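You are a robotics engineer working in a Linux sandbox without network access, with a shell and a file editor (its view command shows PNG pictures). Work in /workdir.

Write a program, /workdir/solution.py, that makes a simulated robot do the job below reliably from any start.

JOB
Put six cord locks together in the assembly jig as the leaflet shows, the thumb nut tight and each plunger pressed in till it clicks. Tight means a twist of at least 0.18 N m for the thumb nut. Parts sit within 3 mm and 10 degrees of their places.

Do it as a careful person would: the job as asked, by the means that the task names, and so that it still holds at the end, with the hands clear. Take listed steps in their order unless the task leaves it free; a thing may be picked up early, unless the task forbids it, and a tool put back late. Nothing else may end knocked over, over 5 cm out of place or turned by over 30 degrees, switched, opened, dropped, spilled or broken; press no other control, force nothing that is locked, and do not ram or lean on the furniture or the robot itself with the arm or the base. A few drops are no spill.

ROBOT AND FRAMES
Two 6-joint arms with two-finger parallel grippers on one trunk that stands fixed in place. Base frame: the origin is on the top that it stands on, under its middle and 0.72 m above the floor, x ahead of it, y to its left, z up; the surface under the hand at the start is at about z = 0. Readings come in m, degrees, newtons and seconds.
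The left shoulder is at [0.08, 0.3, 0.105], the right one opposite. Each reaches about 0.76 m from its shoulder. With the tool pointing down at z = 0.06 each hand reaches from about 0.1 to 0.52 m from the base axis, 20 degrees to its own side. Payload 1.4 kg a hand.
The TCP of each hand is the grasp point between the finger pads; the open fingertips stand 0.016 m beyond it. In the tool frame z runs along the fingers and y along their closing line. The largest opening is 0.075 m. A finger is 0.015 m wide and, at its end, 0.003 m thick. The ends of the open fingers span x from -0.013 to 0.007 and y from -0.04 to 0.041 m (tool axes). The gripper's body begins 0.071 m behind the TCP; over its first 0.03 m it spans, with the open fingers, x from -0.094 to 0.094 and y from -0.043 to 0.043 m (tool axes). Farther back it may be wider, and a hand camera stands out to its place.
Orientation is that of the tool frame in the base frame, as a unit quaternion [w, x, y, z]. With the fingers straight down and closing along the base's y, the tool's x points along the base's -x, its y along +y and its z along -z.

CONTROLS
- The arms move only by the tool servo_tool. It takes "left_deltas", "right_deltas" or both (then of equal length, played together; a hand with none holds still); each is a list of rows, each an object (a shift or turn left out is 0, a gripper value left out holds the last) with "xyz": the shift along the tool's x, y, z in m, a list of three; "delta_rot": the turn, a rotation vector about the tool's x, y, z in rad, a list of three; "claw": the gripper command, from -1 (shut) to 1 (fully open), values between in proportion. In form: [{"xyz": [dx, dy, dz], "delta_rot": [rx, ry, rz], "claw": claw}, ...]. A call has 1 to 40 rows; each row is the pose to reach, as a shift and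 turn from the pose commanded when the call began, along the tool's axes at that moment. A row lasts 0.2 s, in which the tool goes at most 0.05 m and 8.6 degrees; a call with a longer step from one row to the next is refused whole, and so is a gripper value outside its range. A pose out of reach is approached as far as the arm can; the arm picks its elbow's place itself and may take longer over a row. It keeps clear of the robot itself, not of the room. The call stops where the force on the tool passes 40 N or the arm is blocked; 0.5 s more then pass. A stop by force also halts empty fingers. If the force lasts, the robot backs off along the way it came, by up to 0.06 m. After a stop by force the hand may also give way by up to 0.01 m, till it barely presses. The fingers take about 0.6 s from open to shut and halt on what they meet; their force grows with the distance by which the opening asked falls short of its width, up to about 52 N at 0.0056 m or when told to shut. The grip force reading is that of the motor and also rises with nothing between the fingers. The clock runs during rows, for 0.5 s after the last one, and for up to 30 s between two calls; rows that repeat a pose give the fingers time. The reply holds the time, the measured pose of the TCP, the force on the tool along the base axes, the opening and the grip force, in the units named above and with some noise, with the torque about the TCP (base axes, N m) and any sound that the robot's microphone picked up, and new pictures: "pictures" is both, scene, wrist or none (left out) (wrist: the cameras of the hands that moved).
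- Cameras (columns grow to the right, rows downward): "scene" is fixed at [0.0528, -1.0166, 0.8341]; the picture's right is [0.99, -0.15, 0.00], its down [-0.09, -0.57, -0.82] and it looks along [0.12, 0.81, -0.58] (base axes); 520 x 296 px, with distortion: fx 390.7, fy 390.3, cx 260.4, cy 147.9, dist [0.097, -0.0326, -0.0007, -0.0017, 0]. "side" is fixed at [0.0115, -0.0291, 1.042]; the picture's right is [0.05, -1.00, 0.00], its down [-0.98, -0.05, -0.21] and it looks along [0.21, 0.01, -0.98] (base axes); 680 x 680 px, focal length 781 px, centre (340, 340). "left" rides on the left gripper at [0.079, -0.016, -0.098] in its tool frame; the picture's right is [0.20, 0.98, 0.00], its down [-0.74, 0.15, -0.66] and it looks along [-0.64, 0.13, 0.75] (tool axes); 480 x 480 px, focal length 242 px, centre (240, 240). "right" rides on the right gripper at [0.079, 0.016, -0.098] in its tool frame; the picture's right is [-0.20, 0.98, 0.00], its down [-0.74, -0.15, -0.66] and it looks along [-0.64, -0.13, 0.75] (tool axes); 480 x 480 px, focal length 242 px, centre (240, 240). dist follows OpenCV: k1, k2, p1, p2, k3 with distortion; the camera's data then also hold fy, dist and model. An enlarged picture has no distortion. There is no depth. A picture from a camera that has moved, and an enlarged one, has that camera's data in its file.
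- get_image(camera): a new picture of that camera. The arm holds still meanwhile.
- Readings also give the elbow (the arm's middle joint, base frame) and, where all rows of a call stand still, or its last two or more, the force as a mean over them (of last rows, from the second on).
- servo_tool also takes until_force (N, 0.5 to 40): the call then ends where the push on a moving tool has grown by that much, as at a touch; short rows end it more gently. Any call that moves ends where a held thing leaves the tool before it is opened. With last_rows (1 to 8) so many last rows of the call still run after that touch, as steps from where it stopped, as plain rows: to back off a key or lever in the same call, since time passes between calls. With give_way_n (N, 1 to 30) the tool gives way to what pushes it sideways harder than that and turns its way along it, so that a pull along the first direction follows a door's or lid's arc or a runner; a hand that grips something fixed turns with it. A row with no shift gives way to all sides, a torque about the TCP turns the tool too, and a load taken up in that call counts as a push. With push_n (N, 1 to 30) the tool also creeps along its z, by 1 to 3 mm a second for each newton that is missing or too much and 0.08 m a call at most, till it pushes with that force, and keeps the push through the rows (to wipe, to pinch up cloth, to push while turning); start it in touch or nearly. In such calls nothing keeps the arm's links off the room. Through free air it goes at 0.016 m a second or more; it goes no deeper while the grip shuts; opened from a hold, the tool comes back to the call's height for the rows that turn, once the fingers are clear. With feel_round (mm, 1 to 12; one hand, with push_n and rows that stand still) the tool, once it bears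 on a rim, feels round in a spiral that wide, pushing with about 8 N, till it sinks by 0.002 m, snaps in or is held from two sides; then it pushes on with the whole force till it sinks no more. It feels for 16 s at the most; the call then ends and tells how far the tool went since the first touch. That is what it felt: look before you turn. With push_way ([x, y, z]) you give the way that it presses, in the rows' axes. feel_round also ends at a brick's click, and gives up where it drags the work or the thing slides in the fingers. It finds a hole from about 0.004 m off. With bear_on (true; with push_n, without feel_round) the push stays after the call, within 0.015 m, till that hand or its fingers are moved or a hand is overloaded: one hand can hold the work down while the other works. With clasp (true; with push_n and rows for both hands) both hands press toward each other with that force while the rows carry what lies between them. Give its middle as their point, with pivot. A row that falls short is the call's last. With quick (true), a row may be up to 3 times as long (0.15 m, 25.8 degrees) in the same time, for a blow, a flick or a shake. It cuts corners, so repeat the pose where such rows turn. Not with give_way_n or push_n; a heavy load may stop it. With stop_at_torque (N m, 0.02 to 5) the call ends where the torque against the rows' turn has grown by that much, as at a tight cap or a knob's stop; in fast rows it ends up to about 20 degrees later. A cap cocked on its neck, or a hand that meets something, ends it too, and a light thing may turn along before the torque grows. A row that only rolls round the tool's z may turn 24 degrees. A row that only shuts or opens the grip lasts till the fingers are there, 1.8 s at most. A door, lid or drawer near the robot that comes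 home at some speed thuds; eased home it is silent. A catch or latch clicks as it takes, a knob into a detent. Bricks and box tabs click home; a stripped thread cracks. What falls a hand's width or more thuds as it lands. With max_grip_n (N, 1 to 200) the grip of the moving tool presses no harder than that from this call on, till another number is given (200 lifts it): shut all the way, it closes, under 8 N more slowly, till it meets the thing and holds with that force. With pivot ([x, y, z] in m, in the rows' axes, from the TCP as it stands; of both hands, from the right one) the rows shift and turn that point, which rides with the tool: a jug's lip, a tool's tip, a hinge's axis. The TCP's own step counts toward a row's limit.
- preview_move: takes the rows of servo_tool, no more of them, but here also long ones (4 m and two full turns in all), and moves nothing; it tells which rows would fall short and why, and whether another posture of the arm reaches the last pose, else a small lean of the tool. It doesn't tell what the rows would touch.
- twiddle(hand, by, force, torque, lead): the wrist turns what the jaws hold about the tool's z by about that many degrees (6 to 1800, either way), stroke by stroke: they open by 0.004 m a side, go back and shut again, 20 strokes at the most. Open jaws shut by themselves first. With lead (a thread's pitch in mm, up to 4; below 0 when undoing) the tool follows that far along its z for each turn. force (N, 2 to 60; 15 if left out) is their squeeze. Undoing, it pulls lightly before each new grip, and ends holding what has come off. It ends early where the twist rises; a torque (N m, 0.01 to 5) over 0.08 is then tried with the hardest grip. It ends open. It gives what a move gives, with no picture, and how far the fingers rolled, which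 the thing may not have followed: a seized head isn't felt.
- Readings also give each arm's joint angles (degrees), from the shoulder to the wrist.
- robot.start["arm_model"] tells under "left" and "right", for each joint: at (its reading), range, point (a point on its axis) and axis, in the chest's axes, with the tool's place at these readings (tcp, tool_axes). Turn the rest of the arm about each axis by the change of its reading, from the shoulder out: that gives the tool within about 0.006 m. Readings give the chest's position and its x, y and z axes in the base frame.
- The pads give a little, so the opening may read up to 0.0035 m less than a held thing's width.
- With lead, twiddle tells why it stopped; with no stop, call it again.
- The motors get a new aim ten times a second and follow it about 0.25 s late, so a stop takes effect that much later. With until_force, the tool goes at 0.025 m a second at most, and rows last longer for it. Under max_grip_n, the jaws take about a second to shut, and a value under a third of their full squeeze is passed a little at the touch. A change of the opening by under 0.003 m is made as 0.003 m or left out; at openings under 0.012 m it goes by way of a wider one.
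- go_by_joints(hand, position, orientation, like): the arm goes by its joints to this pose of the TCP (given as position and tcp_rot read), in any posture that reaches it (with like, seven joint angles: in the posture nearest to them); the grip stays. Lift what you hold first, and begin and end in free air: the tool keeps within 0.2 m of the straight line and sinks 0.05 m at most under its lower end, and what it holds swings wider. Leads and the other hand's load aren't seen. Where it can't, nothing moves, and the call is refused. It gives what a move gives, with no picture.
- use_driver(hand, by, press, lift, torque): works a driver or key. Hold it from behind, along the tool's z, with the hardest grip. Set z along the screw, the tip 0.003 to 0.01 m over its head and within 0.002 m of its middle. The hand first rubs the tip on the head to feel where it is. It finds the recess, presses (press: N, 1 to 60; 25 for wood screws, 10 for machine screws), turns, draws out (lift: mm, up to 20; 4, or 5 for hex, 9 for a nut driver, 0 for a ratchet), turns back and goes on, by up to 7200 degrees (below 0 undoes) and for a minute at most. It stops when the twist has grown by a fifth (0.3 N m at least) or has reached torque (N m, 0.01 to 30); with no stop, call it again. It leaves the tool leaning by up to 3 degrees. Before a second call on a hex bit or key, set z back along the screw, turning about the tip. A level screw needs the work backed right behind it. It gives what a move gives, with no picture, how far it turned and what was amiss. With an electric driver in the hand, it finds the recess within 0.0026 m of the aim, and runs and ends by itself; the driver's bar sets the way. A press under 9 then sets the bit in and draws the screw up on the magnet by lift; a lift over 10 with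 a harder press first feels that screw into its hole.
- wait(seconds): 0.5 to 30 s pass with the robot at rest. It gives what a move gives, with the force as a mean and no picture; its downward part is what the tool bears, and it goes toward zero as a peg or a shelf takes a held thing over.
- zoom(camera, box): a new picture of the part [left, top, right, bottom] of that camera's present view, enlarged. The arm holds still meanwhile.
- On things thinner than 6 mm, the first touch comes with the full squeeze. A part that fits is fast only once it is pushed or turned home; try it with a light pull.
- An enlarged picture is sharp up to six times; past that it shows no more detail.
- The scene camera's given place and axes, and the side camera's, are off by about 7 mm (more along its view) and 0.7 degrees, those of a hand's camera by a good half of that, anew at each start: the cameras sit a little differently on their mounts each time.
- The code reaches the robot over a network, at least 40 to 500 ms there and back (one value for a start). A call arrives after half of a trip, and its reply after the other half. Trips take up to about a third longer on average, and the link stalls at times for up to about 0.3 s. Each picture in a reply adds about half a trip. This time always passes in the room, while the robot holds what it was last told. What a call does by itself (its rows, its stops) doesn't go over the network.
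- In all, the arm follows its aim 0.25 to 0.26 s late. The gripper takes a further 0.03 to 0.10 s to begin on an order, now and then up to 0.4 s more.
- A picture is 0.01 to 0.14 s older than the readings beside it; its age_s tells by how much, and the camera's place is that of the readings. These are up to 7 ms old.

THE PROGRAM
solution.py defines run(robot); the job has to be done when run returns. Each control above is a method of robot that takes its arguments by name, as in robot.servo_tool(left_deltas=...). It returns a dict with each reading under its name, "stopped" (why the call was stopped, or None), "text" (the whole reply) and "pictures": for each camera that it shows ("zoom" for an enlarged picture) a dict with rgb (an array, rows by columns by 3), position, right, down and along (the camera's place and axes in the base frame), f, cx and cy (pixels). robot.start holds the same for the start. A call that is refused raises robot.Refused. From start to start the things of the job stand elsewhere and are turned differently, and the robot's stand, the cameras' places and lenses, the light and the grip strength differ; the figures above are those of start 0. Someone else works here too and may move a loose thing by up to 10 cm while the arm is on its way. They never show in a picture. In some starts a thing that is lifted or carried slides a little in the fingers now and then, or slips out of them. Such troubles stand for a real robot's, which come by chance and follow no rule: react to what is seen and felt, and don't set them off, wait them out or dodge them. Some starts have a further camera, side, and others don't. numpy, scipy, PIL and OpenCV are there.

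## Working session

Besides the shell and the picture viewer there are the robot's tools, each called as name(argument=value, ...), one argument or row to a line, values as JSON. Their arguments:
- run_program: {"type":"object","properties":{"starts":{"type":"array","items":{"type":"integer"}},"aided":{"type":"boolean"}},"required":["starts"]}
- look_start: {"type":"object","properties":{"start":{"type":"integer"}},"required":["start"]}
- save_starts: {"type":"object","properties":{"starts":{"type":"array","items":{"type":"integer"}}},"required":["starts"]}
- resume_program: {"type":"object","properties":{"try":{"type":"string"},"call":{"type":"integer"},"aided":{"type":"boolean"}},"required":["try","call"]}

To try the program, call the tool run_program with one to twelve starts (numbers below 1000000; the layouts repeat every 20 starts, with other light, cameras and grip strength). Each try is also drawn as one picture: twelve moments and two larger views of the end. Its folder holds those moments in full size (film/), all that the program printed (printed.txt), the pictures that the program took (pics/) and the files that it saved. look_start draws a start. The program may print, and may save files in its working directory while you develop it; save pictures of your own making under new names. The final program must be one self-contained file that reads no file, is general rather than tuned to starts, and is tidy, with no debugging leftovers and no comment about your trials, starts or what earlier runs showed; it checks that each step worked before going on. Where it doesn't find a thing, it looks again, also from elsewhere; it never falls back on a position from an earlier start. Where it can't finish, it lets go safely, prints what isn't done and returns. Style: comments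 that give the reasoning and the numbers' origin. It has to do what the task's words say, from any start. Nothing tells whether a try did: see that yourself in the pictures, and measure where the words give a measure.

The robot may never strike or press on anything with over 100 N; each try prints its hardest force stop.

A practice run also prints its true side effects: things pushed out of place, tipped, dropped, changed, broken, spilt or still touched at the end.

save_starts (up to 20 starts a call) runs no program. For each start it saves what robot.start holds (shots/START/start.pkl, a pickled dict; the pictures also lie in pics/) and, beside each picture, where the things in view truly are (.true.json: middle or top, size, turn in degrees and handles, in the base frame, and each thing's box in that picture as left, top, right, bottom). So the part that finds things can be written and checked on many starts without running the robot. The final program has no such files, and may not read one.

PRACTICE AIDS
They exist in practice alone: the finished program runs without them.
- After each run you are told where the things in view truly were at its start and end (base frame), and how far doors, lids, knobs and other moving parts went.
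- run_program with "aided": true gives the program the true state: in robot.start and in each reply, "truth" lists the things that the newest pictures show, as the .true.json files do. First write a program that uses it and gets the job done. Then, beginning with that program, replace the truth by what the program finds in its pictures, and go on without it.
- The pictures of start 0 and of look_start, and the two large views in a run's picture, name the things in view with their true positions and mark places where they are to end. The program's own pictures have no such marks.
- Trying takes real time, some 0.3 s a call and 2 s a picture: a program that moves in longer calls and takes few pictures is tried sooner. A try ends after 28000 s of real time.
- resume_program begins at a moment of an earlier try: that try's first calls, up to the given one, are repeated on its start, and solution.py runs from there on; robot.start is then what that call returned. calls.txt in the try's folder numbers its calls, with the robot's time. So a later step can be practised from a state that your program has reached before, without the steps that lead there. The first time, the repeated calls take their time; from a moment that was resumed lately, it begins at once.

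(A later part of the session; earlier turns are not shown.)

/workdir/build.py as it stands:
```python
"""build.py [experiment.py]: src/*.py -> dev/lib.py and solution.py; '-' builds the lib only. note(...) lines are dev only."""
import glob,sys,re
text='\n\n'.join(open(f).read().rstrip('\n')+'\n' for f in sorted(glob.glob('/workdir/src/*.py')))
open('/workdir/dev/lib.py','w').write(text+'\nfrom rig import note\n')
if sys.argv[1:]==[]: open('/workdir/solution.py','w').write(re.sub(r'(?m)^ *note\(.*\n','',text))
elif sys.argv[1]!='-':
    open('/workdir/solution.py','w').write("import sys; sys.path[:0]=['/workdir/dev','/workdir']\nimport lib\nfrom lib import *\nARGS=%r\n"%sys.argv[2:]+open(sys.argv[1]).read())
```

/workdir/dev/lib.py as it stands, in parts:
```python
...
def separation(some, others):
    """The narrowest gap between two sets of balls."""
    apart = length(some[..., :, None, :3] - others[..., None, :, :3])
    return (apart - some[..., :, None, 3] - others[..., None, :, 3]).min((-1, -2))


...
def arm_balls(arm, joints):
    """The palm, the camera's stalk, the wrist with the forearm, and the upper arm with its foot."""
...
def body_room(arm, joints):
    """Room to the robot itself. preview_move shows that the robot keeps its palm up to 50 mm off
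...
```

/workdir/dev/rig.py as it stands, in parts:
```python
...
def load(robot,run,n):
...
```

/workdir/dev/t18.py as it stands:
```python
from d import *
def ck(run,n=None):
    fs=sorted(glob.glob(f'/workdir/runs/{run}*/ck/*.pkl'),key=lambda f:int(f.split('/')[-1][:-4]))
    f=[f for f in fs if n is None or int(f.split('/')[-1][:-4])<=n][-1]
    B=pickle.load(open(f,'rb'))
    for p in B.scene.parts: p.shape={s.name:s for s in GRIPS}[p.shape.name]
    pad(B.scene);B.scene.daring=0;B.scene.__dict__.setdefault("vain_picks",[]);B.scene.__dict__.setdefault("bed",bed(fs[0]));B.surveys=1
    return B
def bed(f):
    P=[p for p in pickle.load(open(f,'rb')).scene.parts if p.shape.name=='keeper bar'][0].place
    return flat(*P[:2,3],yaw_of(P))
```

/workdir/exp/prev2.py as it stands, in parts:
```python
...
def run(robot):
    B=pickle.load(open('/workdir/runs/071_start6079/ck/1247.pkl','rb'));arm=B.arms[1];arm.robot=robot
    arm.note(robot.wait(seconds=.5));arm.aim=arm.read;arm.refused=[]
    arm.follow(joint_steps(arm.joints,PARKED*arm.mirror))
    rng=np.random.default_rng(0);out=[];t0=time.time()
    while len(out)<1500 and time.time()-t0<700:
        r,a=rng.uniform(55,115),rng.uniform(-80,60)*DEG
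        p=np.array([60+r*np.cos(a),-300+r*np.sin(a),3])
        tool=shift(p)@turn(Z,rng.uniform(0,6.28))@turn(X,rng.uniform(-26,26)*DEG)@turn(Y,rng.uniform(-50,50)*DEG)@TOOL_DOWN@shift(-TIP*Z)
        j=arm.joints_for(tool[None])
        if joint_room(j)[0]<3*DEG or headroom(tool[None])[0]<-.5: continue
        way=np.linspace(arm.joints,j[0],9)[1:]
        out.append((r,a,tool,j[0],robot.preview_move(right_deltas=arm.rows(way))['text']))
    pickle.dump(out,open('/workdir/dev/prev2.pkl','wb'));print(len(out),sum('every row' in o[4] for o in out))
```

resume_program(
  try="071_start6079",
  call=1,
)

```text
start 6079: the program ran to its end; ended at 132 s after 1502 calls; force stops 0; side effects: none; picture: runs/072_start6079/film.png
truly, at the start (base frame, m): keeper bar middle [0.419, 0.113, 0.006], turned -92.0 degrees; cord lock ball middle [0.488, -0.126, 0.01], turned 115.0 degrees; small spring middle [0.479, 0.02, 0.005], turned -12.0 degrees; cord lock ball middle [0.159, 0.04, 0.01], turned -174.0 degrees; cord lock ball middle [0.323, -0.156, 0.01], turned -102.0 degrees; small spring middle [0.396, -0.074, 0.005], turned -110.0 degrees; cord lock ball middle [0.247, 0.223, 0.01], turned 14.0 degrees; small spring middle [0.302, -0.267, 0.005], turned 90.0 degrees; cord lock ball middle [0.268, -0.264, 0.01], turned 0.0 degrees; small spring middle [0.135, -0.152, 0.005], turned 175.0 degrees; cord lock ball middle [0.441, -0.076, 0.01], turned -111.0 degrees; small spring middle [0.329, -0.317, 0.005], turned 174.0 degrees; thumb nut middle [0.23, -0.189, 0.008], turned -105.0 degrees; loose plunger middle [0.488, -0.201, 0.006], turned -130.0 degrees; loose plunger middle [0.179, -0.326, 0.006], turned 171.0 degrees; loose plunger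 middle [0.31, -0.202, 0.006], turned -176.0 degrees
truly, at the end (base frame, m): keeper bar middle [0.419, 0.113, 0.006], turned -92.0 degrees; cord lock ball middle [0.488, -0.126, 0.01], turned 115.0 degrees; small spring middle [0.479, 0.02, 0.005], turned -12.0 degrees; cord lock ball middle [0.159, 0.04, 0.01], turned -174.0 degrees; cord lock ball middle [0.323, -0.156, 0.01], turned -102.0 degrees; small spring middle [0.396, -0.074, 0.005], turned -110.0 degrees; cord lock ball middle [0.247, 0.223, 0.01], turned 14.0 degrees; small spring middle [0.302, -0.267, 0.005], turned 90.0 degrees; cord lock ball middle [0.268, -0.264, 0.01], turned 0.0 degrees; small spring middle [0.135, -0.152, 0.005], turned 175.0 degrees; cord lock ball middle [0.441, -0.076, 0.01], turned -111.0 degrees; small spring middle [0.329, -0.317, 0.005], turned 174.0 degrees; thumb nut middle [0.23, -0.189, 0.008], turned -105.0 degrees; loose plunger middle [0.488, -0.201, 0.006], turned -130.0 degrees; loose plunger middle [0.179, -0.326, 0.006], turned 171.0 degrees; loose plunger middle [0.31, -0.202, 0.006], turned -176.0 degrees
1500 183
```

```bash
cd /workdir && python3 build.py; cd dev; cat > t96.py <<'E'
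from t18 import *
B=ck('071_start6079',1247);arm=B.arms[1];arm.refused=[];arm.bumps=[]
O=pickle.load(open('prev2.pkl','rb'))
r=np.array([o[0] for o in O]);J=np.array([o[3] for o in O]);ok=np.array(['every row' in o[4] for o in O])
br=body_room(arm,J);hand,cam,fore,up=arm_balls(arm,J);sep=separation(hand,up);sc=separation(cam,up)
for lo in range(55,115,10):
    m=(r>=lo)&(r<lo+10);print(lo,m.sum(),'ok',ok[m].sum(),'model>5.25',(br[m]>5.25).sum(),'both',(ok&(br>5.25))[m].sum())
for lo in range(-10,20,2):
    m=(br>=lo)&(br<lo+2);print(lo,m.sum(),ok[m].sum())
print(np.percentile(sep[ok],[0,5,25,50]),np.percentile(sc[ok],[0,5,25,50]))
import collections,re
print(collections.Counter(re.sub(r'[\d.]+','N',o[4].split('(')[-1])[:50] for o in O))
E
python3 t96.py
```

```text
55 152 ok 1 model>5.25 0 both 0
65 187 ok 6 model>5.25 0 both 0
75 224 ok 14 model>5.25 0 both 0
85 245 ok 30 model>5.25 4 both 2
95 305 ok 43 model>5.25 5 both 3
105 387 ok 89 model>5.25 35 both 29
-10 88 0
-8 135 0
-6 173 0
-4 186 2
-2 179 26
0 123 40
2 82 55
4 41 36
6 23 16
8 9 7
10 1 1
12 0 0
14 0 0
16 0 0
18 0 0
[-0.34  4.37 15.31 21.09] [-4.04  1.2  10.03 20.34]
Counter({"row N: the arm would meet the robot's body; short ": 1317, 'every row is in reach': 183})
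```

```bash
cd /workdir && df -h . | tail -1 && ls && wc -l src/*.py solution.py && diff -q solution.py dev/clean_070.py; ls runs | tail -5
```

```text
/dev/vda        252G   42G   40G  51% /
build.py
dev
exp
lg
mem.txt
mont.py
pics
runs
sc
shots
solution.py
src
src_bak_032
src_bak_035
src_bak_042
src_bak_044
src_bak_048
src_bak_052
src_bak_056
src_bak_057
src_bak_065
start0
tr
v
    19 src/a_head.py
   125 src/b_geometry.py
    55 src/c_body.py
   226 src/d_arm.py
   113 src/e_view.py
   242 src/f_calib.py
   121 src/g_shapes.py
   256 src/h_parts.py
   238 src/i_scene.py
   286 src/j_plan.py
   243 src/k_bench.py
   219 src/l_hands.py
   356 src/m_job.py
  2499 solution.py
  4998 total
071_start6055
071_start6066
071_start6072
071_start6079
072_start6079
```

```bash
cd /workdir && cat src/j_*.py
```

```text
# ---------------------------------------------------------------------------------------------
# Planning: ways, viewpoints, grasps
# ---------------------------------------------------------------------------------------------

NO_LOAD = np.zeros((0, 4))


def arm_room(scene, solids, arm, joints, gap, load=NO_LOAD):
    """The room that the whole arm and its load have in each posture; -99 where it is out of reach."""
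    room = np.full(len(joints), -99.)
    possible = joint_room(joints) > 2 * DEG
    if possible.any():
        joints = joints[possible]
        hand = np.vstack([fingers(gap), palm(), camera_stalk(arm.side), load])
        balls = np.concatenate([moved(arm.tool_at(joints), hand), arm_balls(arm, joints)[2]], -2)
        room[possible] = np.minimum(scene.room(balls, solids), 2 * body_room(arm, joints) - 10)
    return room


def plan_way(scene, solids, arm, goal, gap, load=NO_LOAD):
    """The lowest clear way to a posture: up by the shoulder, across, and down again.
    What is carried low doesn't bounce far if it slips."""
    if joint_room(goal) <= 2 * DEG:
        raise Trouble(f"the {arm.hand} arm can't get there")
    start, ways = np.clip(arm.joints, LOWEST + 2.1 * DEG, HIGHEST - 2.1 * DEG), []
    at_ends = arm_room(scene, solids, arm, np.array([start, goal]), gap, load).min()
    drawn_in = np.r_[(start[0] + goal[0]) / 2, PARKED[1:5], (start[5] + goal[5]) / 2]
    for detour, lift in itertools.product(([], [drawn_in], [PARKED * arm.mirror]), (0, 3, 6, 10, 15, 22)):
        rise = np.eye(6)[1] * -lift * DEG
        stops = [start] + ([start + rise] + detour + [goal + rise] if lift else detour) + [goal]
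        way = np.vstack([joint_steps(a, b) for a, b in zip(stops, stops[1:])])
        fine = np.linspace(way[:-1], way[1:], 4, endpoint=False).reshape(-1, 6)
        rooms = arm_room(scene, solids, arm, fine, gap, load)
        if rooms.min() < np.clip(at_ends - 1, 4, 10):
            ways.append((rooms, way))
        elif arm.allows(way):
            return way
    for rooms, way in sorted(ways, key=lambda entry: np.exp(-entry[0] / 2).sum()):     # the least tight
        if rooms.min() > min(at_ends - 3, 2) and arm.allows(way):
            return way
    arm.refused, arm.bumps = [], []     # they may be what hems it in
    raise Trouble(f'the {arm.hand} arm has no clear way')


def sight_cost(scene, cameras, point, side):
    """How poor a view of a point is: far, with things between, or not from the side that is asked
    for (a direction; None for any steep one)."""
    rays = origin(cameras) - point
    slant = np.arccos(unit(rays) @ (Z if side is None else side)) / DEG
    cost = length(rays) / 30 + (np.maximum(slant - 15, 0) / 5 if side is None else slant / 3)
    off_caps = scene.off_tall_things(point + unit(rays) * TUBE_HEIGHT)      # a tube's cap overhangs its foot
    return cost + 8 * ramp(scene.sight_room(point, cameras), 6, -2) + 6 * ramp(off_caps, 18, 3)


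def plan_look(scene, arms, point, side):
    """The arm and posture for a close and open view of a point."""
    yaw, lean, pitch, ahead, below = grid(np.arange(0, 360, 20) * DEG, np.array([0, 15, 30]) * DEG,
                                          [0, -25 * DEG], [45, 0], [62, 85, 112])
    choices = []
    for arm in arms:
        outward = unit(np.cross(point - origin(arm.foot), Z))
        tools = (shift(point) @ turn(outward, lean) @ turn(Z, yaw) @ turn(Y, pitch) @ TOOL_DOWN
                 @ shift(-np.c_[ahead, 0 * ahead, below]))
        joints = arm.joints_for(tools)
        cost = sight_cost(scene, tools @ arm.mount(), point, side) + abs(joints - arm.joints).max(1)
        choices += [(c, arm, j) for c, j in zip(cost, joints) if joint_room(j) > 3 * DEG]
    solids = scene.solids()
    for _, arm, joints in sorted(choices, key=lambda choice: choice[0]):
        if arm_room(scene, solids, arm, joints[None], WIDEST)[0] >= 10:
            return arm, joints
    raise Trouble('no hand gets a view there')


HOVER = 22          # a hand comes straight down, and leaves straight up, by this much
LEAST_SPARE = 5     # open fingers stand at least this much wider than the part
REGRASP = 6         # what setting a part down on the way costs, in the units of hand_cost


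class Grips:
    """Every way to pinch a part: the tool's pose in the part's frame, the width, how poor it is."""

    def __init__(self, shape, rests, *pinches):
        self.rests = rests      # how it may be set down on the way, upright first
        tools, costs = [], []
        for frames, pitches, offsets, depth, cost in pinches:
            # The fingers close along a frame's y and reach past its origin by the depth.
            index, pitch, flip, offset = grid(range(len(frames)), pitches, [0, np.pi], offsets)
            tools.append(np.array(frames)[index] @ turn(Y, pitch * DEG) @ turn(Z, flip) @ TOOL_DOWN
                         @ shift(np.outer(-offset, X) + (depth - TIP) * Z))
            costs.append(cost + abs(offset - offsets[0]) / 6)
        self.tools, self.costs = np.vstack(tools), np.concatenate(costs)
        self.widths = np.ptp(self.tools[:, :3, 1] @ shape.points.T, axis=1).round()


def spun(height, *spins):
    return [flat(0, 0, spin * DEG, height) for spin in spins]


ALL_ROUND, ALL_SPINS = range(0, 360, 3), range(0, 180, 15)
UPRIGHT, END_TO_END = np.eye(4), turn(X, 90 * DEG)
GRIPS = {
    BALL: Grips(BALL, [UPRIGHT, *turn(X, [90 * DEG, -90 * DEG]), *turn(Y, [66 * DEG, -66 * DEG])],
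                (spun(0, 0), range(-24, 25, 3), [0, -3, 3], 0, 0),      # by its flats
                (spun(0, 0), ALL_ROUND, [0, -3, 3], 3, 0),
                (spun(0, 45, 68, 90, 112, 135), ALL_ROUND, [0, -3, 3], 3.5, 2),
                ([END_TO_END], range(0, 360, 15), [0], 4, 2)),
    PLUNGER: Grips(PLUNGER, [UPRIGHT, *turn(Y, [84 * DEG, -84 * DEG]), *turn(X, [79 * DEG, -79 * DEG])],
                   (spun(HEAD, 0, 90), ALL_ROUND, [0, -3.5, 3.5], 3, 0),    # by its head
                   (spun(HEAD, 30, 60, 120, 150), [0], [0], 3, 2),
                   (spun(3, 0, 90), range(132, 229, 6), [0], 3, 8),        # if it stands on its head
                   ([shift(10.6 * Z) @ END_TO_END], range(0, 360, 15), [0], 3, 4)),
    SPRING: Grips(SPRING, [UPRIGHT, *turn(Y, [90 * DEG, -90 * DEG])],
                  (spun(3.2, *ALL_SPINS), range(-30, 31, 6), [2, -2], 1.8, 0),
                  (spun(3, 0) + spun(0, 0), ALL_ROUND, [0, -4.5, 4.5], 1.6, 1),
                  ([END_TO_END], range(0, 360, 15), [0], 2, 4)),
    NUT: Grips(NUT, [UPRIGHT, *turn(Y, 90 * DEG) @ turn(Z, np.arange(0, 360, 60) * DEG)],
               (spun(11, *ALL_SPINS), range(-24, 25, 6), [0], 4, 0),
               (spun(11, 0, 60, 120), ALL_ROUND, [0, -3.5, 3.5], 2, 1)),
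    BAR: Grips(BAR, [UPRIGHT], *[([flat(0, y, 90 * DEG, -4)], range(-24, 25, 6), [0], 3.5, abs(y) / 8)
                                 for y in range(-45, 46, 15)])}


def rough_grips(part, luck):
    """Pinches from above, leaning any way, that will do to get a part out of an awkward place."""
    level = pose(part.place[:3, :3].T, part.shape.middle) @ np.array(spun(0, *ALL_SPINS))
    grips = Grips(part.shape, [pose(part.place[:3, :3])],
                  *[(level @ turn(X, lean * DEG), range(-45, 46, 15), [0, -4, 4], depth,
                     abs(lean) / 8 + 3 - depth)
                    for lean in np.arange(-24, 25, 8) + luck.uniform(-4, 4) for depth in (3, 1.5, 0)])
    grips.costs += (grips.widths - grips.widths.min()) / 2      # the fingers turn a part to its narrow side
    return grips


# One pick and one release. 'last' tells that the release is the part's place in the jig.
Move = namedtuple('Move', 'cost arm grip width release last')


def headroom(tools):
    """How far the hand could sink before the fingertips are 1.2 mm, or its body 5 mm, off the bench."""
    balls = np.vstack([fingers(20), palm(), camera_stalk(1), camera_stalk(-1)])
    return (tools[:, 2, :3] @ balls[:, :3].T - 7 / 6 * balls[:, 3]).min(1) + tools[:, 2, 3] - 1


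def hand_cost(scene, solids, arm, tools, widths):
    """How awkward it is to pick or release in these poses; infinite where it can't be done."""
    costs = np.full(len(tools), np.inf)
    down = np.flatnonzero(tools[:, 2, 2] < -.5)
    down = down[headroom(tools[down]) > -.5]
    for width in np.unique(widths[down]):
        some = down[widths[down] == width]
        joints = arm.joints_for(tools[some])
        slack = np.minimum(joint_room(joints), joint_room(arm.joints_for(shift(HOVER * Z) @ tools[some])))
        some, joints, slack = (values[slack > 3 * DEG] for values in (some, joints, slack))
        room = np.minimum(arm_room(scene, solids, arm, joints, width + LEAST_SPARE),
                          scene.room(moved(tools[some], fingers(width)), solids) + 1)
        costs[some] = np.where(room > .5, 12 / np.maximum(room, .5) + (10 * DEG / slack) ** 2, np.inf)
    return costs


def gentle_releases(shape, rest, grips):
    """How to set a part down at the origin with each grip: its pose when let go, and the cost.
    Where the hand would meet the bench, the part is left leaning a little, or a little above it."""
    leans = np.array([0, -5, 5, -10, 10, -15, 15])
    places, costs = [], []
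    for lean in leans:
        turns = pose((rest @ grips @ turn(Y, lean * DEG) @ inverse(grips))[:, :3, :3])
        place = laid_down(shape, turns, np.zeros(3), .3)
        drop = np.maximum(.5 - headroom(place @ grips), 0)
        places.append(shift(np.outer(drop, Z)) @ place)
        costs.append((lean / 5) ** 2 + (drop / 1.5) ** 2 + 100 * abs((rest @ grips)[:, 2, 1]) ** 2)
    best = np.argmin(costs, 0), np.arange(len(grips))
    return np.array(places)[best], np.array(costs)[best]


class Transfer:
    """Plans how one part gets to its place, if need be by way of free spots on the bench."""

    def __init__(self, scene, arms, part, goals, luck):
        self.scene, self.arms, self.part, self.luck = scene, arms, part, luck
        self.solids, self.grips, scene.daring = scene.solids([part]), GRIPS[part.shape], 0
        spots = scene.free_spots(self.solids, [origin(arm.foot) for arm in arms])
        spot, yaw = grid(range(len(spots)), np.arange(0, 360, 30) * DEG)
        self.stages = scene.bed @ turn(Z, [0, np.pi]) if part.shape is BAR else flat(*spots[spot, :2].T, yaw)
        self.endings = {arm: self.best_endings(arm, goals) for arm in arms}

    def cost(self, arm, places, chosen):
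        tools = places @ self.grips.tools[chosen]
        costs = hand_cost(self.scene, self.solids, arm, tools, self.grips.widths[chosen])
        # After failures the choice is shaken up, so that the same thing isn't tried for ever.
        return costs + 1 + tools[:, 2, 2] + self.part.failures * self.luck.random(len(costs))

    def pick_cost(self, arm, place, chosen):
        """For picking up, it also counts whether the hand's camera sees the part, and from above,
        and whether much the same pick has failed before."""
        costs = self.cost(arm, place, chosen) + self.grips.costs[chosen]
        if (possible := np.isfinite(costs)).any():
            tools = place @ self.grips.tools[chosen][possible]
            cameras, middle = tools @ arm.mount(), carry(place, self.part.shape.middle)[0]
            costs[possible] += (8 * ramp(self.scene.sight_room(middle, cameras), 4, -1)
                                + 6 * ramp(unit(origin(cameras) - middle)[:, 2], .55, .25))
            for vain in self.scene.vain_picks:
                changes = inverse(vain) @ tools
                costs[possible] += (5 * ramp(length(origin(changes)), 25, 10)
                                    * ramp(length(rotation_vector(changes)) / DEG, 40, 10))
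        return costs

    def best_endings(self, arm, goals):
        """For each grip, the best of the goals (pairs of pose and cost) and what it costs."""
        shape, slant = self.part.shape, 180 - tilt_of(self.grips.tools) / DEG
        costs = np.full((len(goals), len(slant)), np.inf)
        for row, (goal, cost) in zip(costs, goals):
            # Closing across the jig, the camera looks along it and sees both its long rims.
            askew = abs(self.grips.tools[:, :3, 1] @ goal[:3, :3].T @ self.scene.jig[:3, 1])
            chosen = np.flatnonzero((slant < (1 if shape is NUT else 25))
                                    & (askew < (.3 if shape in (NUT, SPRING) else 2)))
            row[chosen] = cost + self.cost(arm, goal, chosen) + (slant / 6 + 3 * askew)[chosen]
        return np.array([goal for goal, _ in goals])[costs.argmin(0)], costs.min(0)

    def direct_moves(self, place):
        grips = self.grips
        for arm, (goals, endings) in self.endings.items():
            chosen = np.flatnonzero(np.isfinite(endings))
            costs = self.pick_cost(arm, place, chosen) + endings[chosen]
            if np.isfinite(costs).any():
                k = chosen[costs.argmin()]
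                yield Move(costs.min(), arm, grips.tools[k], grips.widths[k], goals[k], True)

    def staging_moves(self, place, rests):
        """Moves that set the part down elsewhere, each with the pose it will come to rest in."""
        grips, shape, stages = self.grips, self.part.shape, self.stages
        for arm in self.arms:
            picks = self.pick_cost(arm, place, slice(None))
            chosen = np.flatnonzero(np.isfinite(picks))
            for rest in rests if len(chosen) else ():
                releases, costs = gentle_releases(shape, rest, grips.tools[chosen])
                costs += picks[chosen]
                for k in [k for k in np.argsort(costs)[:4] if costs[k] < 30]:
                    totals = (costs[k] + self.cost(arm, stages @ releases[k], np.full(len(stages), chosen[k]))
                              + length(origin(stages) - origin(place)) / 400)
                    for n in np.flatnonzero(np.isfinite(totals)):
                        yield (Move(totals[n] + REGRASP, arm, grips.tools[chosen[k]], grips.widths[chosen[k]],
                                    stages[n] @ releases[k], False),
                               stages[n] @ laid_down(shape, rest[None], np.zeros(3), 0)[0])

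    def first_moves(self, place, stops):
        """Moves that begin a way with so many stops, each with the cost of the whole way."""
        if stops == 0:
            return list(self.direct_moves(place))
        options = self.staging_moves(place, self.grips.rests[:1] if stops == 1 else self.grips.rests)
        moves, tried = [], []
        for move, resting in sorted(options, key=lambda option: option[0].cost):
            if not any(np.allclose(resting, other, atol=.6) for other in tried):
                tried.append(resting)
                if onward := [later.cost for later in self.first_moves(resting, stops - 1)]:
                    moves.append(move._replace(cost=move.cost + min(onward)))
            if len(moves) == 4 or len(tried) == 40 // stops:
                break
        return moves

    def rough_moves(self):
        """If nothing else helps, the margins shrink: the soft wrist lets the fingers brush past what
        is beside the part, and the palm is 20 mm narrower than its balls, so it fits between the stands."""
        for daring in (0, 6, 12, 18):
            self.scene.daring = daring
            if self.part.shape is not BAR:
                self.grips = rough_grips(self.part, self.luck)
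            if moves := [move for move, _ in self.staging_moves(self.part.place, self.grips.rests)]:
                return moves
            self.solids[:, 3:6] = np.maximum(self.solids[:, 3:6] - .8, 0)
        return []

    def lies_free(self):
        middle = self.part.middle
        return beside(self.solids, middle).min() > 25 and self.scene.off_tall_things(middle) > 55

    def plan(self):
        moves = []
        for stops in range(int(self.scene.hides_balls(self.part)), 3):
            moves += self.first_moves(self.part.place, stops)
            if any(move.cost < 16 * (stops + 1) for move in moves):
                break
        if not moves or self.part.failures > 2 and not self.lies_free() and self.luck.random() < .4:
            moves = self.rough_moves() or moves
        if not moves:
            raise Trouble(f'no hand can get at the {self.part.shape.name}')
        return min(moves, key=lambda move: move.cost)
```

```bash
cd /workdir && cat src/c_*.py src/d_*.py
```

```text
# ---------------------------------------------------------------------------------------------
# The robot's shape, as balls (x, y, z, radius) that were laid over enlarged pictures of it
# ---------------------------------------------------------------------------------------------

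TIP = 16            # the fingertips stand this far beyond the TCP
TIP_HALF = 6.5      # half the width of a finger's end
WIDEST = 75


def beads(first, last, radius):
    """A row of overlapping balls."""
    count = int(length(np.subtract(last, first)) / max(1.3 * radius, 2.5)) + 2
    return np.c_[np.linspace(first, last, count), np.full(count, radius)]


def moved(poses, balls):
    centres = carry(poses, balls[:, :3])
    return np.concatenate([centres, np.broadcast_to(balls[:, 3:], centres.shape[:-1] + (1,))], -1)


def separation(some, others):
    """The narrowest gap between two sets of balls."""
    apart = length(some[..., :, None, :3] - others[..., None, :, :3])
    return (apart - some[..., :, None, 3] - others[..., None, :, 3]).min((-1, -2))


def finger_shape():
    """A wedge: straight on the camera's side, slanting at 43 degrees to a heel on the other."""
    rows = []
    for back in (1.4, 3.5, 6, 9, 12, 16, 20, 25, 31, 38, 47, 56, 66):
        radius = np.interp(back, [0, 23, 66], [1.4, 3.3, 13])
        heel = -TIP_HALF - back * np.tan(43 * DEG) + 1.37 * radius
        rows.append(beads([TIP_HALF - radius, radius, TIP - back], [heel, radius, TIP - back],
                          radius))
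    return np.vstack(rows + [beads([-95, 6, -54], [-95, 18, -54], 6)])


FINGER = finger_shape()
UPPER_ARM = np.vstack([beads([0, 0, 0], [0, 0, 45], 48), beads([20, 0, 105], [20, 0, 369], 42)])
FOREARM = beads([45, 0, 415], [265, 0, 429], 40)
WRIST = beads([265, 0, 355], [312, 0, 355], 40)


def fingers(gap):
    one = FINGER + [0, gap / 2, 0, 0]
    return np.vstack([one, one * [1, -1, 1, 1]])


def palm():
    slides = [beads([x, -32, -70], [x, 32, -70], 21) for x in (-80, -56, -32, -8)]
    return np.vstack(slides + [beads([-44, 0, -105], [-44, 0, -166], 35)])


def camera_stalk(side):
    return np.vstack([beads([-10, 0, -115], [70, -15 * side, -112], 9), [88, -17 * side, -108, 21]])
# ---------------------------------------------------------------------------------------------
# One arm: where it truly is, how it moves, what its camera sees
# ---------------------------------------------------------------------------------------------

class Trouble(Exception):
    """A step did not work; the caller looks again and has another go."""

    def __init__(self, what, gravity=1):
        super().__init__(what)
        self.gravity = gravity      # how much patience it uses up


# What separates the true arm from its readings, as expected values and spreads. In order: the
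# foot's tilt and shift, the joints' zeros, their sag per N m of the arm's own weight, the fingers'
# shift from the wrist, and the camera's tilt and shift on its mount.
FOOT, ZEROS, SAG, HAND, MOUNT = slice(0, 6), slice(6, 12), slice(12, 18), slice(18, 21), slice(21, 27)
USUAL_ERRORS = np.r_[np.zeros(12), np.array([0, .045, .04, .5, 1.2, 0]) * DEG, np.zeros(9)]
ERROR_SPREAD = np.r_[[DEG] * 3, [3] * 3, np.array([.5, .6, .6, 2.5, 2.5, 2.5]) * DEG,
                     np.array([.01, .035, .06, .35, .7, .01]) * DEG, [1.5] * 3, [DEG] * 3, 4, 4, 8]
GIVE = np.array([.15, .15, .15, 2.8, 2.8, 2.8]) * DEG   # per N m, from the readings while pressing
YAW_PLAY = .14 * DEG    # the first joint's backlash either way, which no reading shows
# Rough masses (kg) and their places for links 2 to 6; the sag figures take up their scale.
LINK_MASSES = [(1.47, [20, 0, 237]), (.98, [140, 0, 420]), (.47, [300, 0, 375]),
               (.4, [265, 0, 350]), (.6, [265, 0, 270])]
PARKED = np.array([8, -20, 15, -15, 0, 0]) * DEG
PICTURE = 480       # pixels along each side of a hand camera's picture


def camera_pose(picture):
    axes = Rotation.from_matrix(np.c_[picture['right'], picture['down'], picture['along']])
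    return pose(axes.as_matrix(), np.array(picture['position']) * 1000)


def weight_torques(joints):
    links = link_poses(joints)
    torques, load, moment = np.zeros_like(joints), 0, 0
    for k in range(5, 0, -1):
        mass, place = LINK_MASSES[k - 1]
        load, moment = load + mass, moment + mass * carry(links[k], place)[..., 0, :]
        lever = moment - load * carry(links[k], JOINT_POINTS[k])[..., 0, :]
        axis = links[k][..., :3, :3] @ JOINT_AXES[k]
        torques[..., k] = 9.81e-3 * (axis[..., 1] * lever[..., 0] - axis[..., 0] * lever[..., 1])
    return torques


def give_under_push(joints):
    """How far each joint gives way for each newton that pushes the fingertips up. They lie 44 mm
    off the soft wrist's axis, so a plain push down would swing them aside."""
    steps = np.eye(6) * 1e-3
    return GIVE * carry(forward(joints + steps) - forward(joints), TIP * Z)[:, 0, 2]


class Arm:
    def __init__(self, robot, hand):
        self.robot, self.hand, self.side = robot, hand, SIDE[hand]
        s = self.side
        self.mirror = np.array([s, 1, 1, 1, s, s])
        self.foot = shift([60, 300 * s, 0])
        self.mounts = []                    # the camera's pose on the hand, by each reply with a picture
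        self.errors = USUAL_ERRORS.copy()
        self.refused, self.bumps = [], []   # postures that the robot turned down, or was stopped in
        self.lag = np.zeros(3)              # what the short moves since the last long one fell short by
        self.heard_click = False
        picture = robot.start['pictures'][hand]
        self.focal, self.mat = picture['f'], mat_tints(picture['rgb'])
        self.note(robot.start)
        self.aim = self.read    # where the last command would bring a free hand, as read

    # -- true poses from readings, and back --

    def tool_at(self, joints, errors=None):
        errors = self.errors if errors is None else errors
        true = joints + errors[ZEROS] + errors[SAG] * weight_torques(joints)
        return self.foot @ nudge(errors[FOOT]) @ forward(true) @ shift(errors[HAND])

    def joints_for(self, tools):
        foot, hand = self.foot @ nudge(self.errors[FOOT]), shift(self.errors[HAND])
        true = backward(inverse(foot) @ tools @ inverse(hand)) - self.errors[ZEROS]
        return true - self.errors[SAG] * weight_torques(true)

    def mount(self, errors=None):
        return self.given_mount @ nudge((self.errors if errors is None else errors)[MOUNT])

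    @property
    def tool(self):
        return self.tool_at(self.joints)

    def note(self, reply):
        self.reply = reply
        w, x, y, z = reply[self.hand + '_tcp_rot']
        self.read = pose(Rotation.from_quat([x, y, z, w]).as_matrix(),
                         np.array(reply[self.hand + '_position']) * 1000)
        self.joints = backward(inverse(self.foot) @ self.read)
        self.gap = reply[self.hand + '_finger_gap'] * 1000
        self.force = reply[self.hand + '_contact_force'][2]     # upward, and about the upright
        self.twist = reply[self.hand + '_wrist_torque'][2]
        text = reply.get('text', '')
        self.stopped = reply.get('stopped') or 'out of reach' in text
        self.heard_click |= bool(re.search('heard:.*(snap|click)', text))
        if picture := reply.get('pictures', {}).get(self.hand):
            self.mounts.append(inverse(self.read) @ camera_pose(picture))
            mean = np.mean(self.mounts, 0)      # a single reading is rounded to about 0.2 mm
            self.given_mount = pose(Rotation.from_matrix(mean[:3, :3]).as_matrix(), origin(mean))

    # -- moving --

    def rows(self, path):
        steps = inverse(self.aim) @ self.foot @ forward(path)
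        spins = rotation_vector(steps)
        for before, spin in zip(spins, spins[1:]):
            if length(spin - before) > np.pi:       # past half a turn it goes on the same way round
                spin -= 2 * np.pi * unit(spin)
        return [{'xyz': (origin(step) / 1000).tolist(), 'delta_rot': spin.tolist()}
                for step, spin in zip(steps, spins)]

    def servo(self, rows, **options):
        try:
            self.note(self.robot.servo_tool(**{self.hand + '_deltas': rows}, **options))
        except self.robot.Refused as refusal:
            raise Trouble(f'a move was refused: {refusal}') from refusal

    def send(self, path, gap=None, **options):
        """Plays rows of joint angles. The aim follows the command, touching or not."""
        rows = self.rows(path)
        if gap is not None:
            rows[-1]['claw'] = 2 * gap / WIDEST - 1
        self.servo(rows, **options)
        self.aim = self.read if self.stopped else self.foot @ forward(path[-1])

    def allows(self, path):
        """Near its own body the robot has the last word; what it turns down is remembered."""
        if body_room(self, path).min() > SURELY_CLEAR:
            return True
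        path = path[::-(len(path) // 40 + 1)][::-1]
        answer = self.robot.preview_move(**{self.hand + '_deltas': self.rows(path)})['text']
        if short := re.search(r'fall short: row (\d+)', answer):
            self.refused.append(path[int(short[1]) - 1])
        return not short

    def allows_posture(self, joints):
        parked = PARKED * self.mirror
        way = np.vstack([np.linspace(self.joints, parked, 9)[1:], np.linspace(parked, joints, 25)[1:]])
        if body_room(self, joints[None])[0] > SURELY_CLEAR or self.allows(way):
            return True
        self.refused.append(joints)
        return False

    def check_slip(self):
        if 'left the tool' in self.reply['text']:
            raise Trouble(f'a part has slipped out of the {self.hand} hand')

    def follow(self, path, gap=None, **options):
        """Goes through free air. Calls are kept short, so that none turns by half a turn."""
        pieces = np.array_split(path, (len(path) + 19) // 20)
        self.lag = np.zeros(3)
        for piece in pieces:
            came = np.vstack([self.joints, piece])
            self.send(piece, **(dict(options, gap=gap) if piece is pieces[-1] else {}))
            self.check_slip()
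            if self.stopped or length(origin(self.aim) - origin(self.read)) > 12:
                self.bumps.append(self.joints)
                aimed = backward(inverse(self.foot) @ self.aim)
                note('held', origin(self.aim) - origin(self.read), self.reply['text'][:300])
                self.send(came[abs(came[1:] - aimed).max(1).argmin()::-1])
                self.aim = self.read
                raise Trouble(f'the {self.hand} arm was held up', 3)
            self.aim = self.read

    def reach(self, tool, gap=None, step=12):
        """A short straight move. It goes by the difference from the reading, so that it also takes
        out what the soft joints have left undone. If that adds up, the hand is pressing on something.
        A lift is given more leeway, since a stretched arm overshoots by up to 7 mm."""
        change, leeway = inverse(self.tool) @ tool, 12 if (tool - self.tool)[2, 3] > 10 else 6
        count = 1 + int(max(length(origin(change)) / step, length(rotation_vector(change)) / (6 * DEG)))
        path = self.joints_for(between(self.tool, tool, count))
        if joint_room(path).min() < -DEG or not self.allows(path):
            raise Trouble(f"the {self.hand} arm can't get there")
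        self.send(path, gap)
        self.check_slip()
        self.lag += origin(self.aim) - origin(self.read)
        self.aim = self.read
        note('lag', self.lag)
        if self.stopped or length(self.lag) > leeway:
            if not self.stopped:
                self.aim = shift(self.lag) @ self.read
            self.lag = np.zeros(3)
            raise Trouble(f'something is in the way of the {self.hand} hand')

    def ease(self):
        """Stops pressing."""
        self.aim, self.lag = shift(self.lag) @ self.read, np.zeros(3)
        self.send(self.joints[None])

    def close_in(self, tool, attempt):
        """Each new aim scatters the hand by half a millimetre, so later corrections go part way."""
        self.reach(between(self.tool, tool, min(attempt + 1, 2))[0])

    def settle(self, tool, within):
        for attempt in range(5):
            if length(origin(self.tool) - origin(tool)) > within:
                self.close_in(tool, attempt)

    def set_fingers(self, gap, squeeze=200):
        self.servo([{'claw': 2 * gap / WIDEST - 1}], max_grip_n=squeeze)

    def view(self, box=None):
        """A new picture, or an enlarged part of one."""
        if box is None:
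            return View(self, self.robot.get_image(camera=self.hand)['pictures'][self.hand])
        return View(self, self.robot.zoom(camera=self.hand, box=box)['pictures']['zoom'])

    def close_up(self, point, across=0):
        """An enlarged picture (six times at most) that shows so many mm around a point."""
        x, y, z = carry(inverse(self.tool @ self.mount()), point)[0]
        size = int(np.clip(across * self.focal * length(np.array([x, y, z])) / z ** 2, PICTURE / 6, PICTURE))
        left, top = np.clip(self.focal * np.array([x, y]) / z + (PICTURE - size) / 2, 0, PICTURE - size)
        return self.view(box=[int(left), int(top), int(left) + size, int(top) + size])


def joint_steps(first, last):
    """Rows from one posture to another, eased at both ends and within 50 mm and 8.6 degrees."""
    tools = forward(np.linspace(first, last, 13))
    shifted = length(np.diff(origin(tools), axis=0)).max() / 45
    turned = length(rotation_vector(inverse(tools[:-1]) @ tools[1:])).max() / (7.8 * DEG)
    speeds = np.r_[.2, .5, np.ones(int(12 * max(shifted, turned))), .5, .2, .05]
    return first + np.cumsum(speeds)[:, None] / speeds.sum() * (last - first)
```

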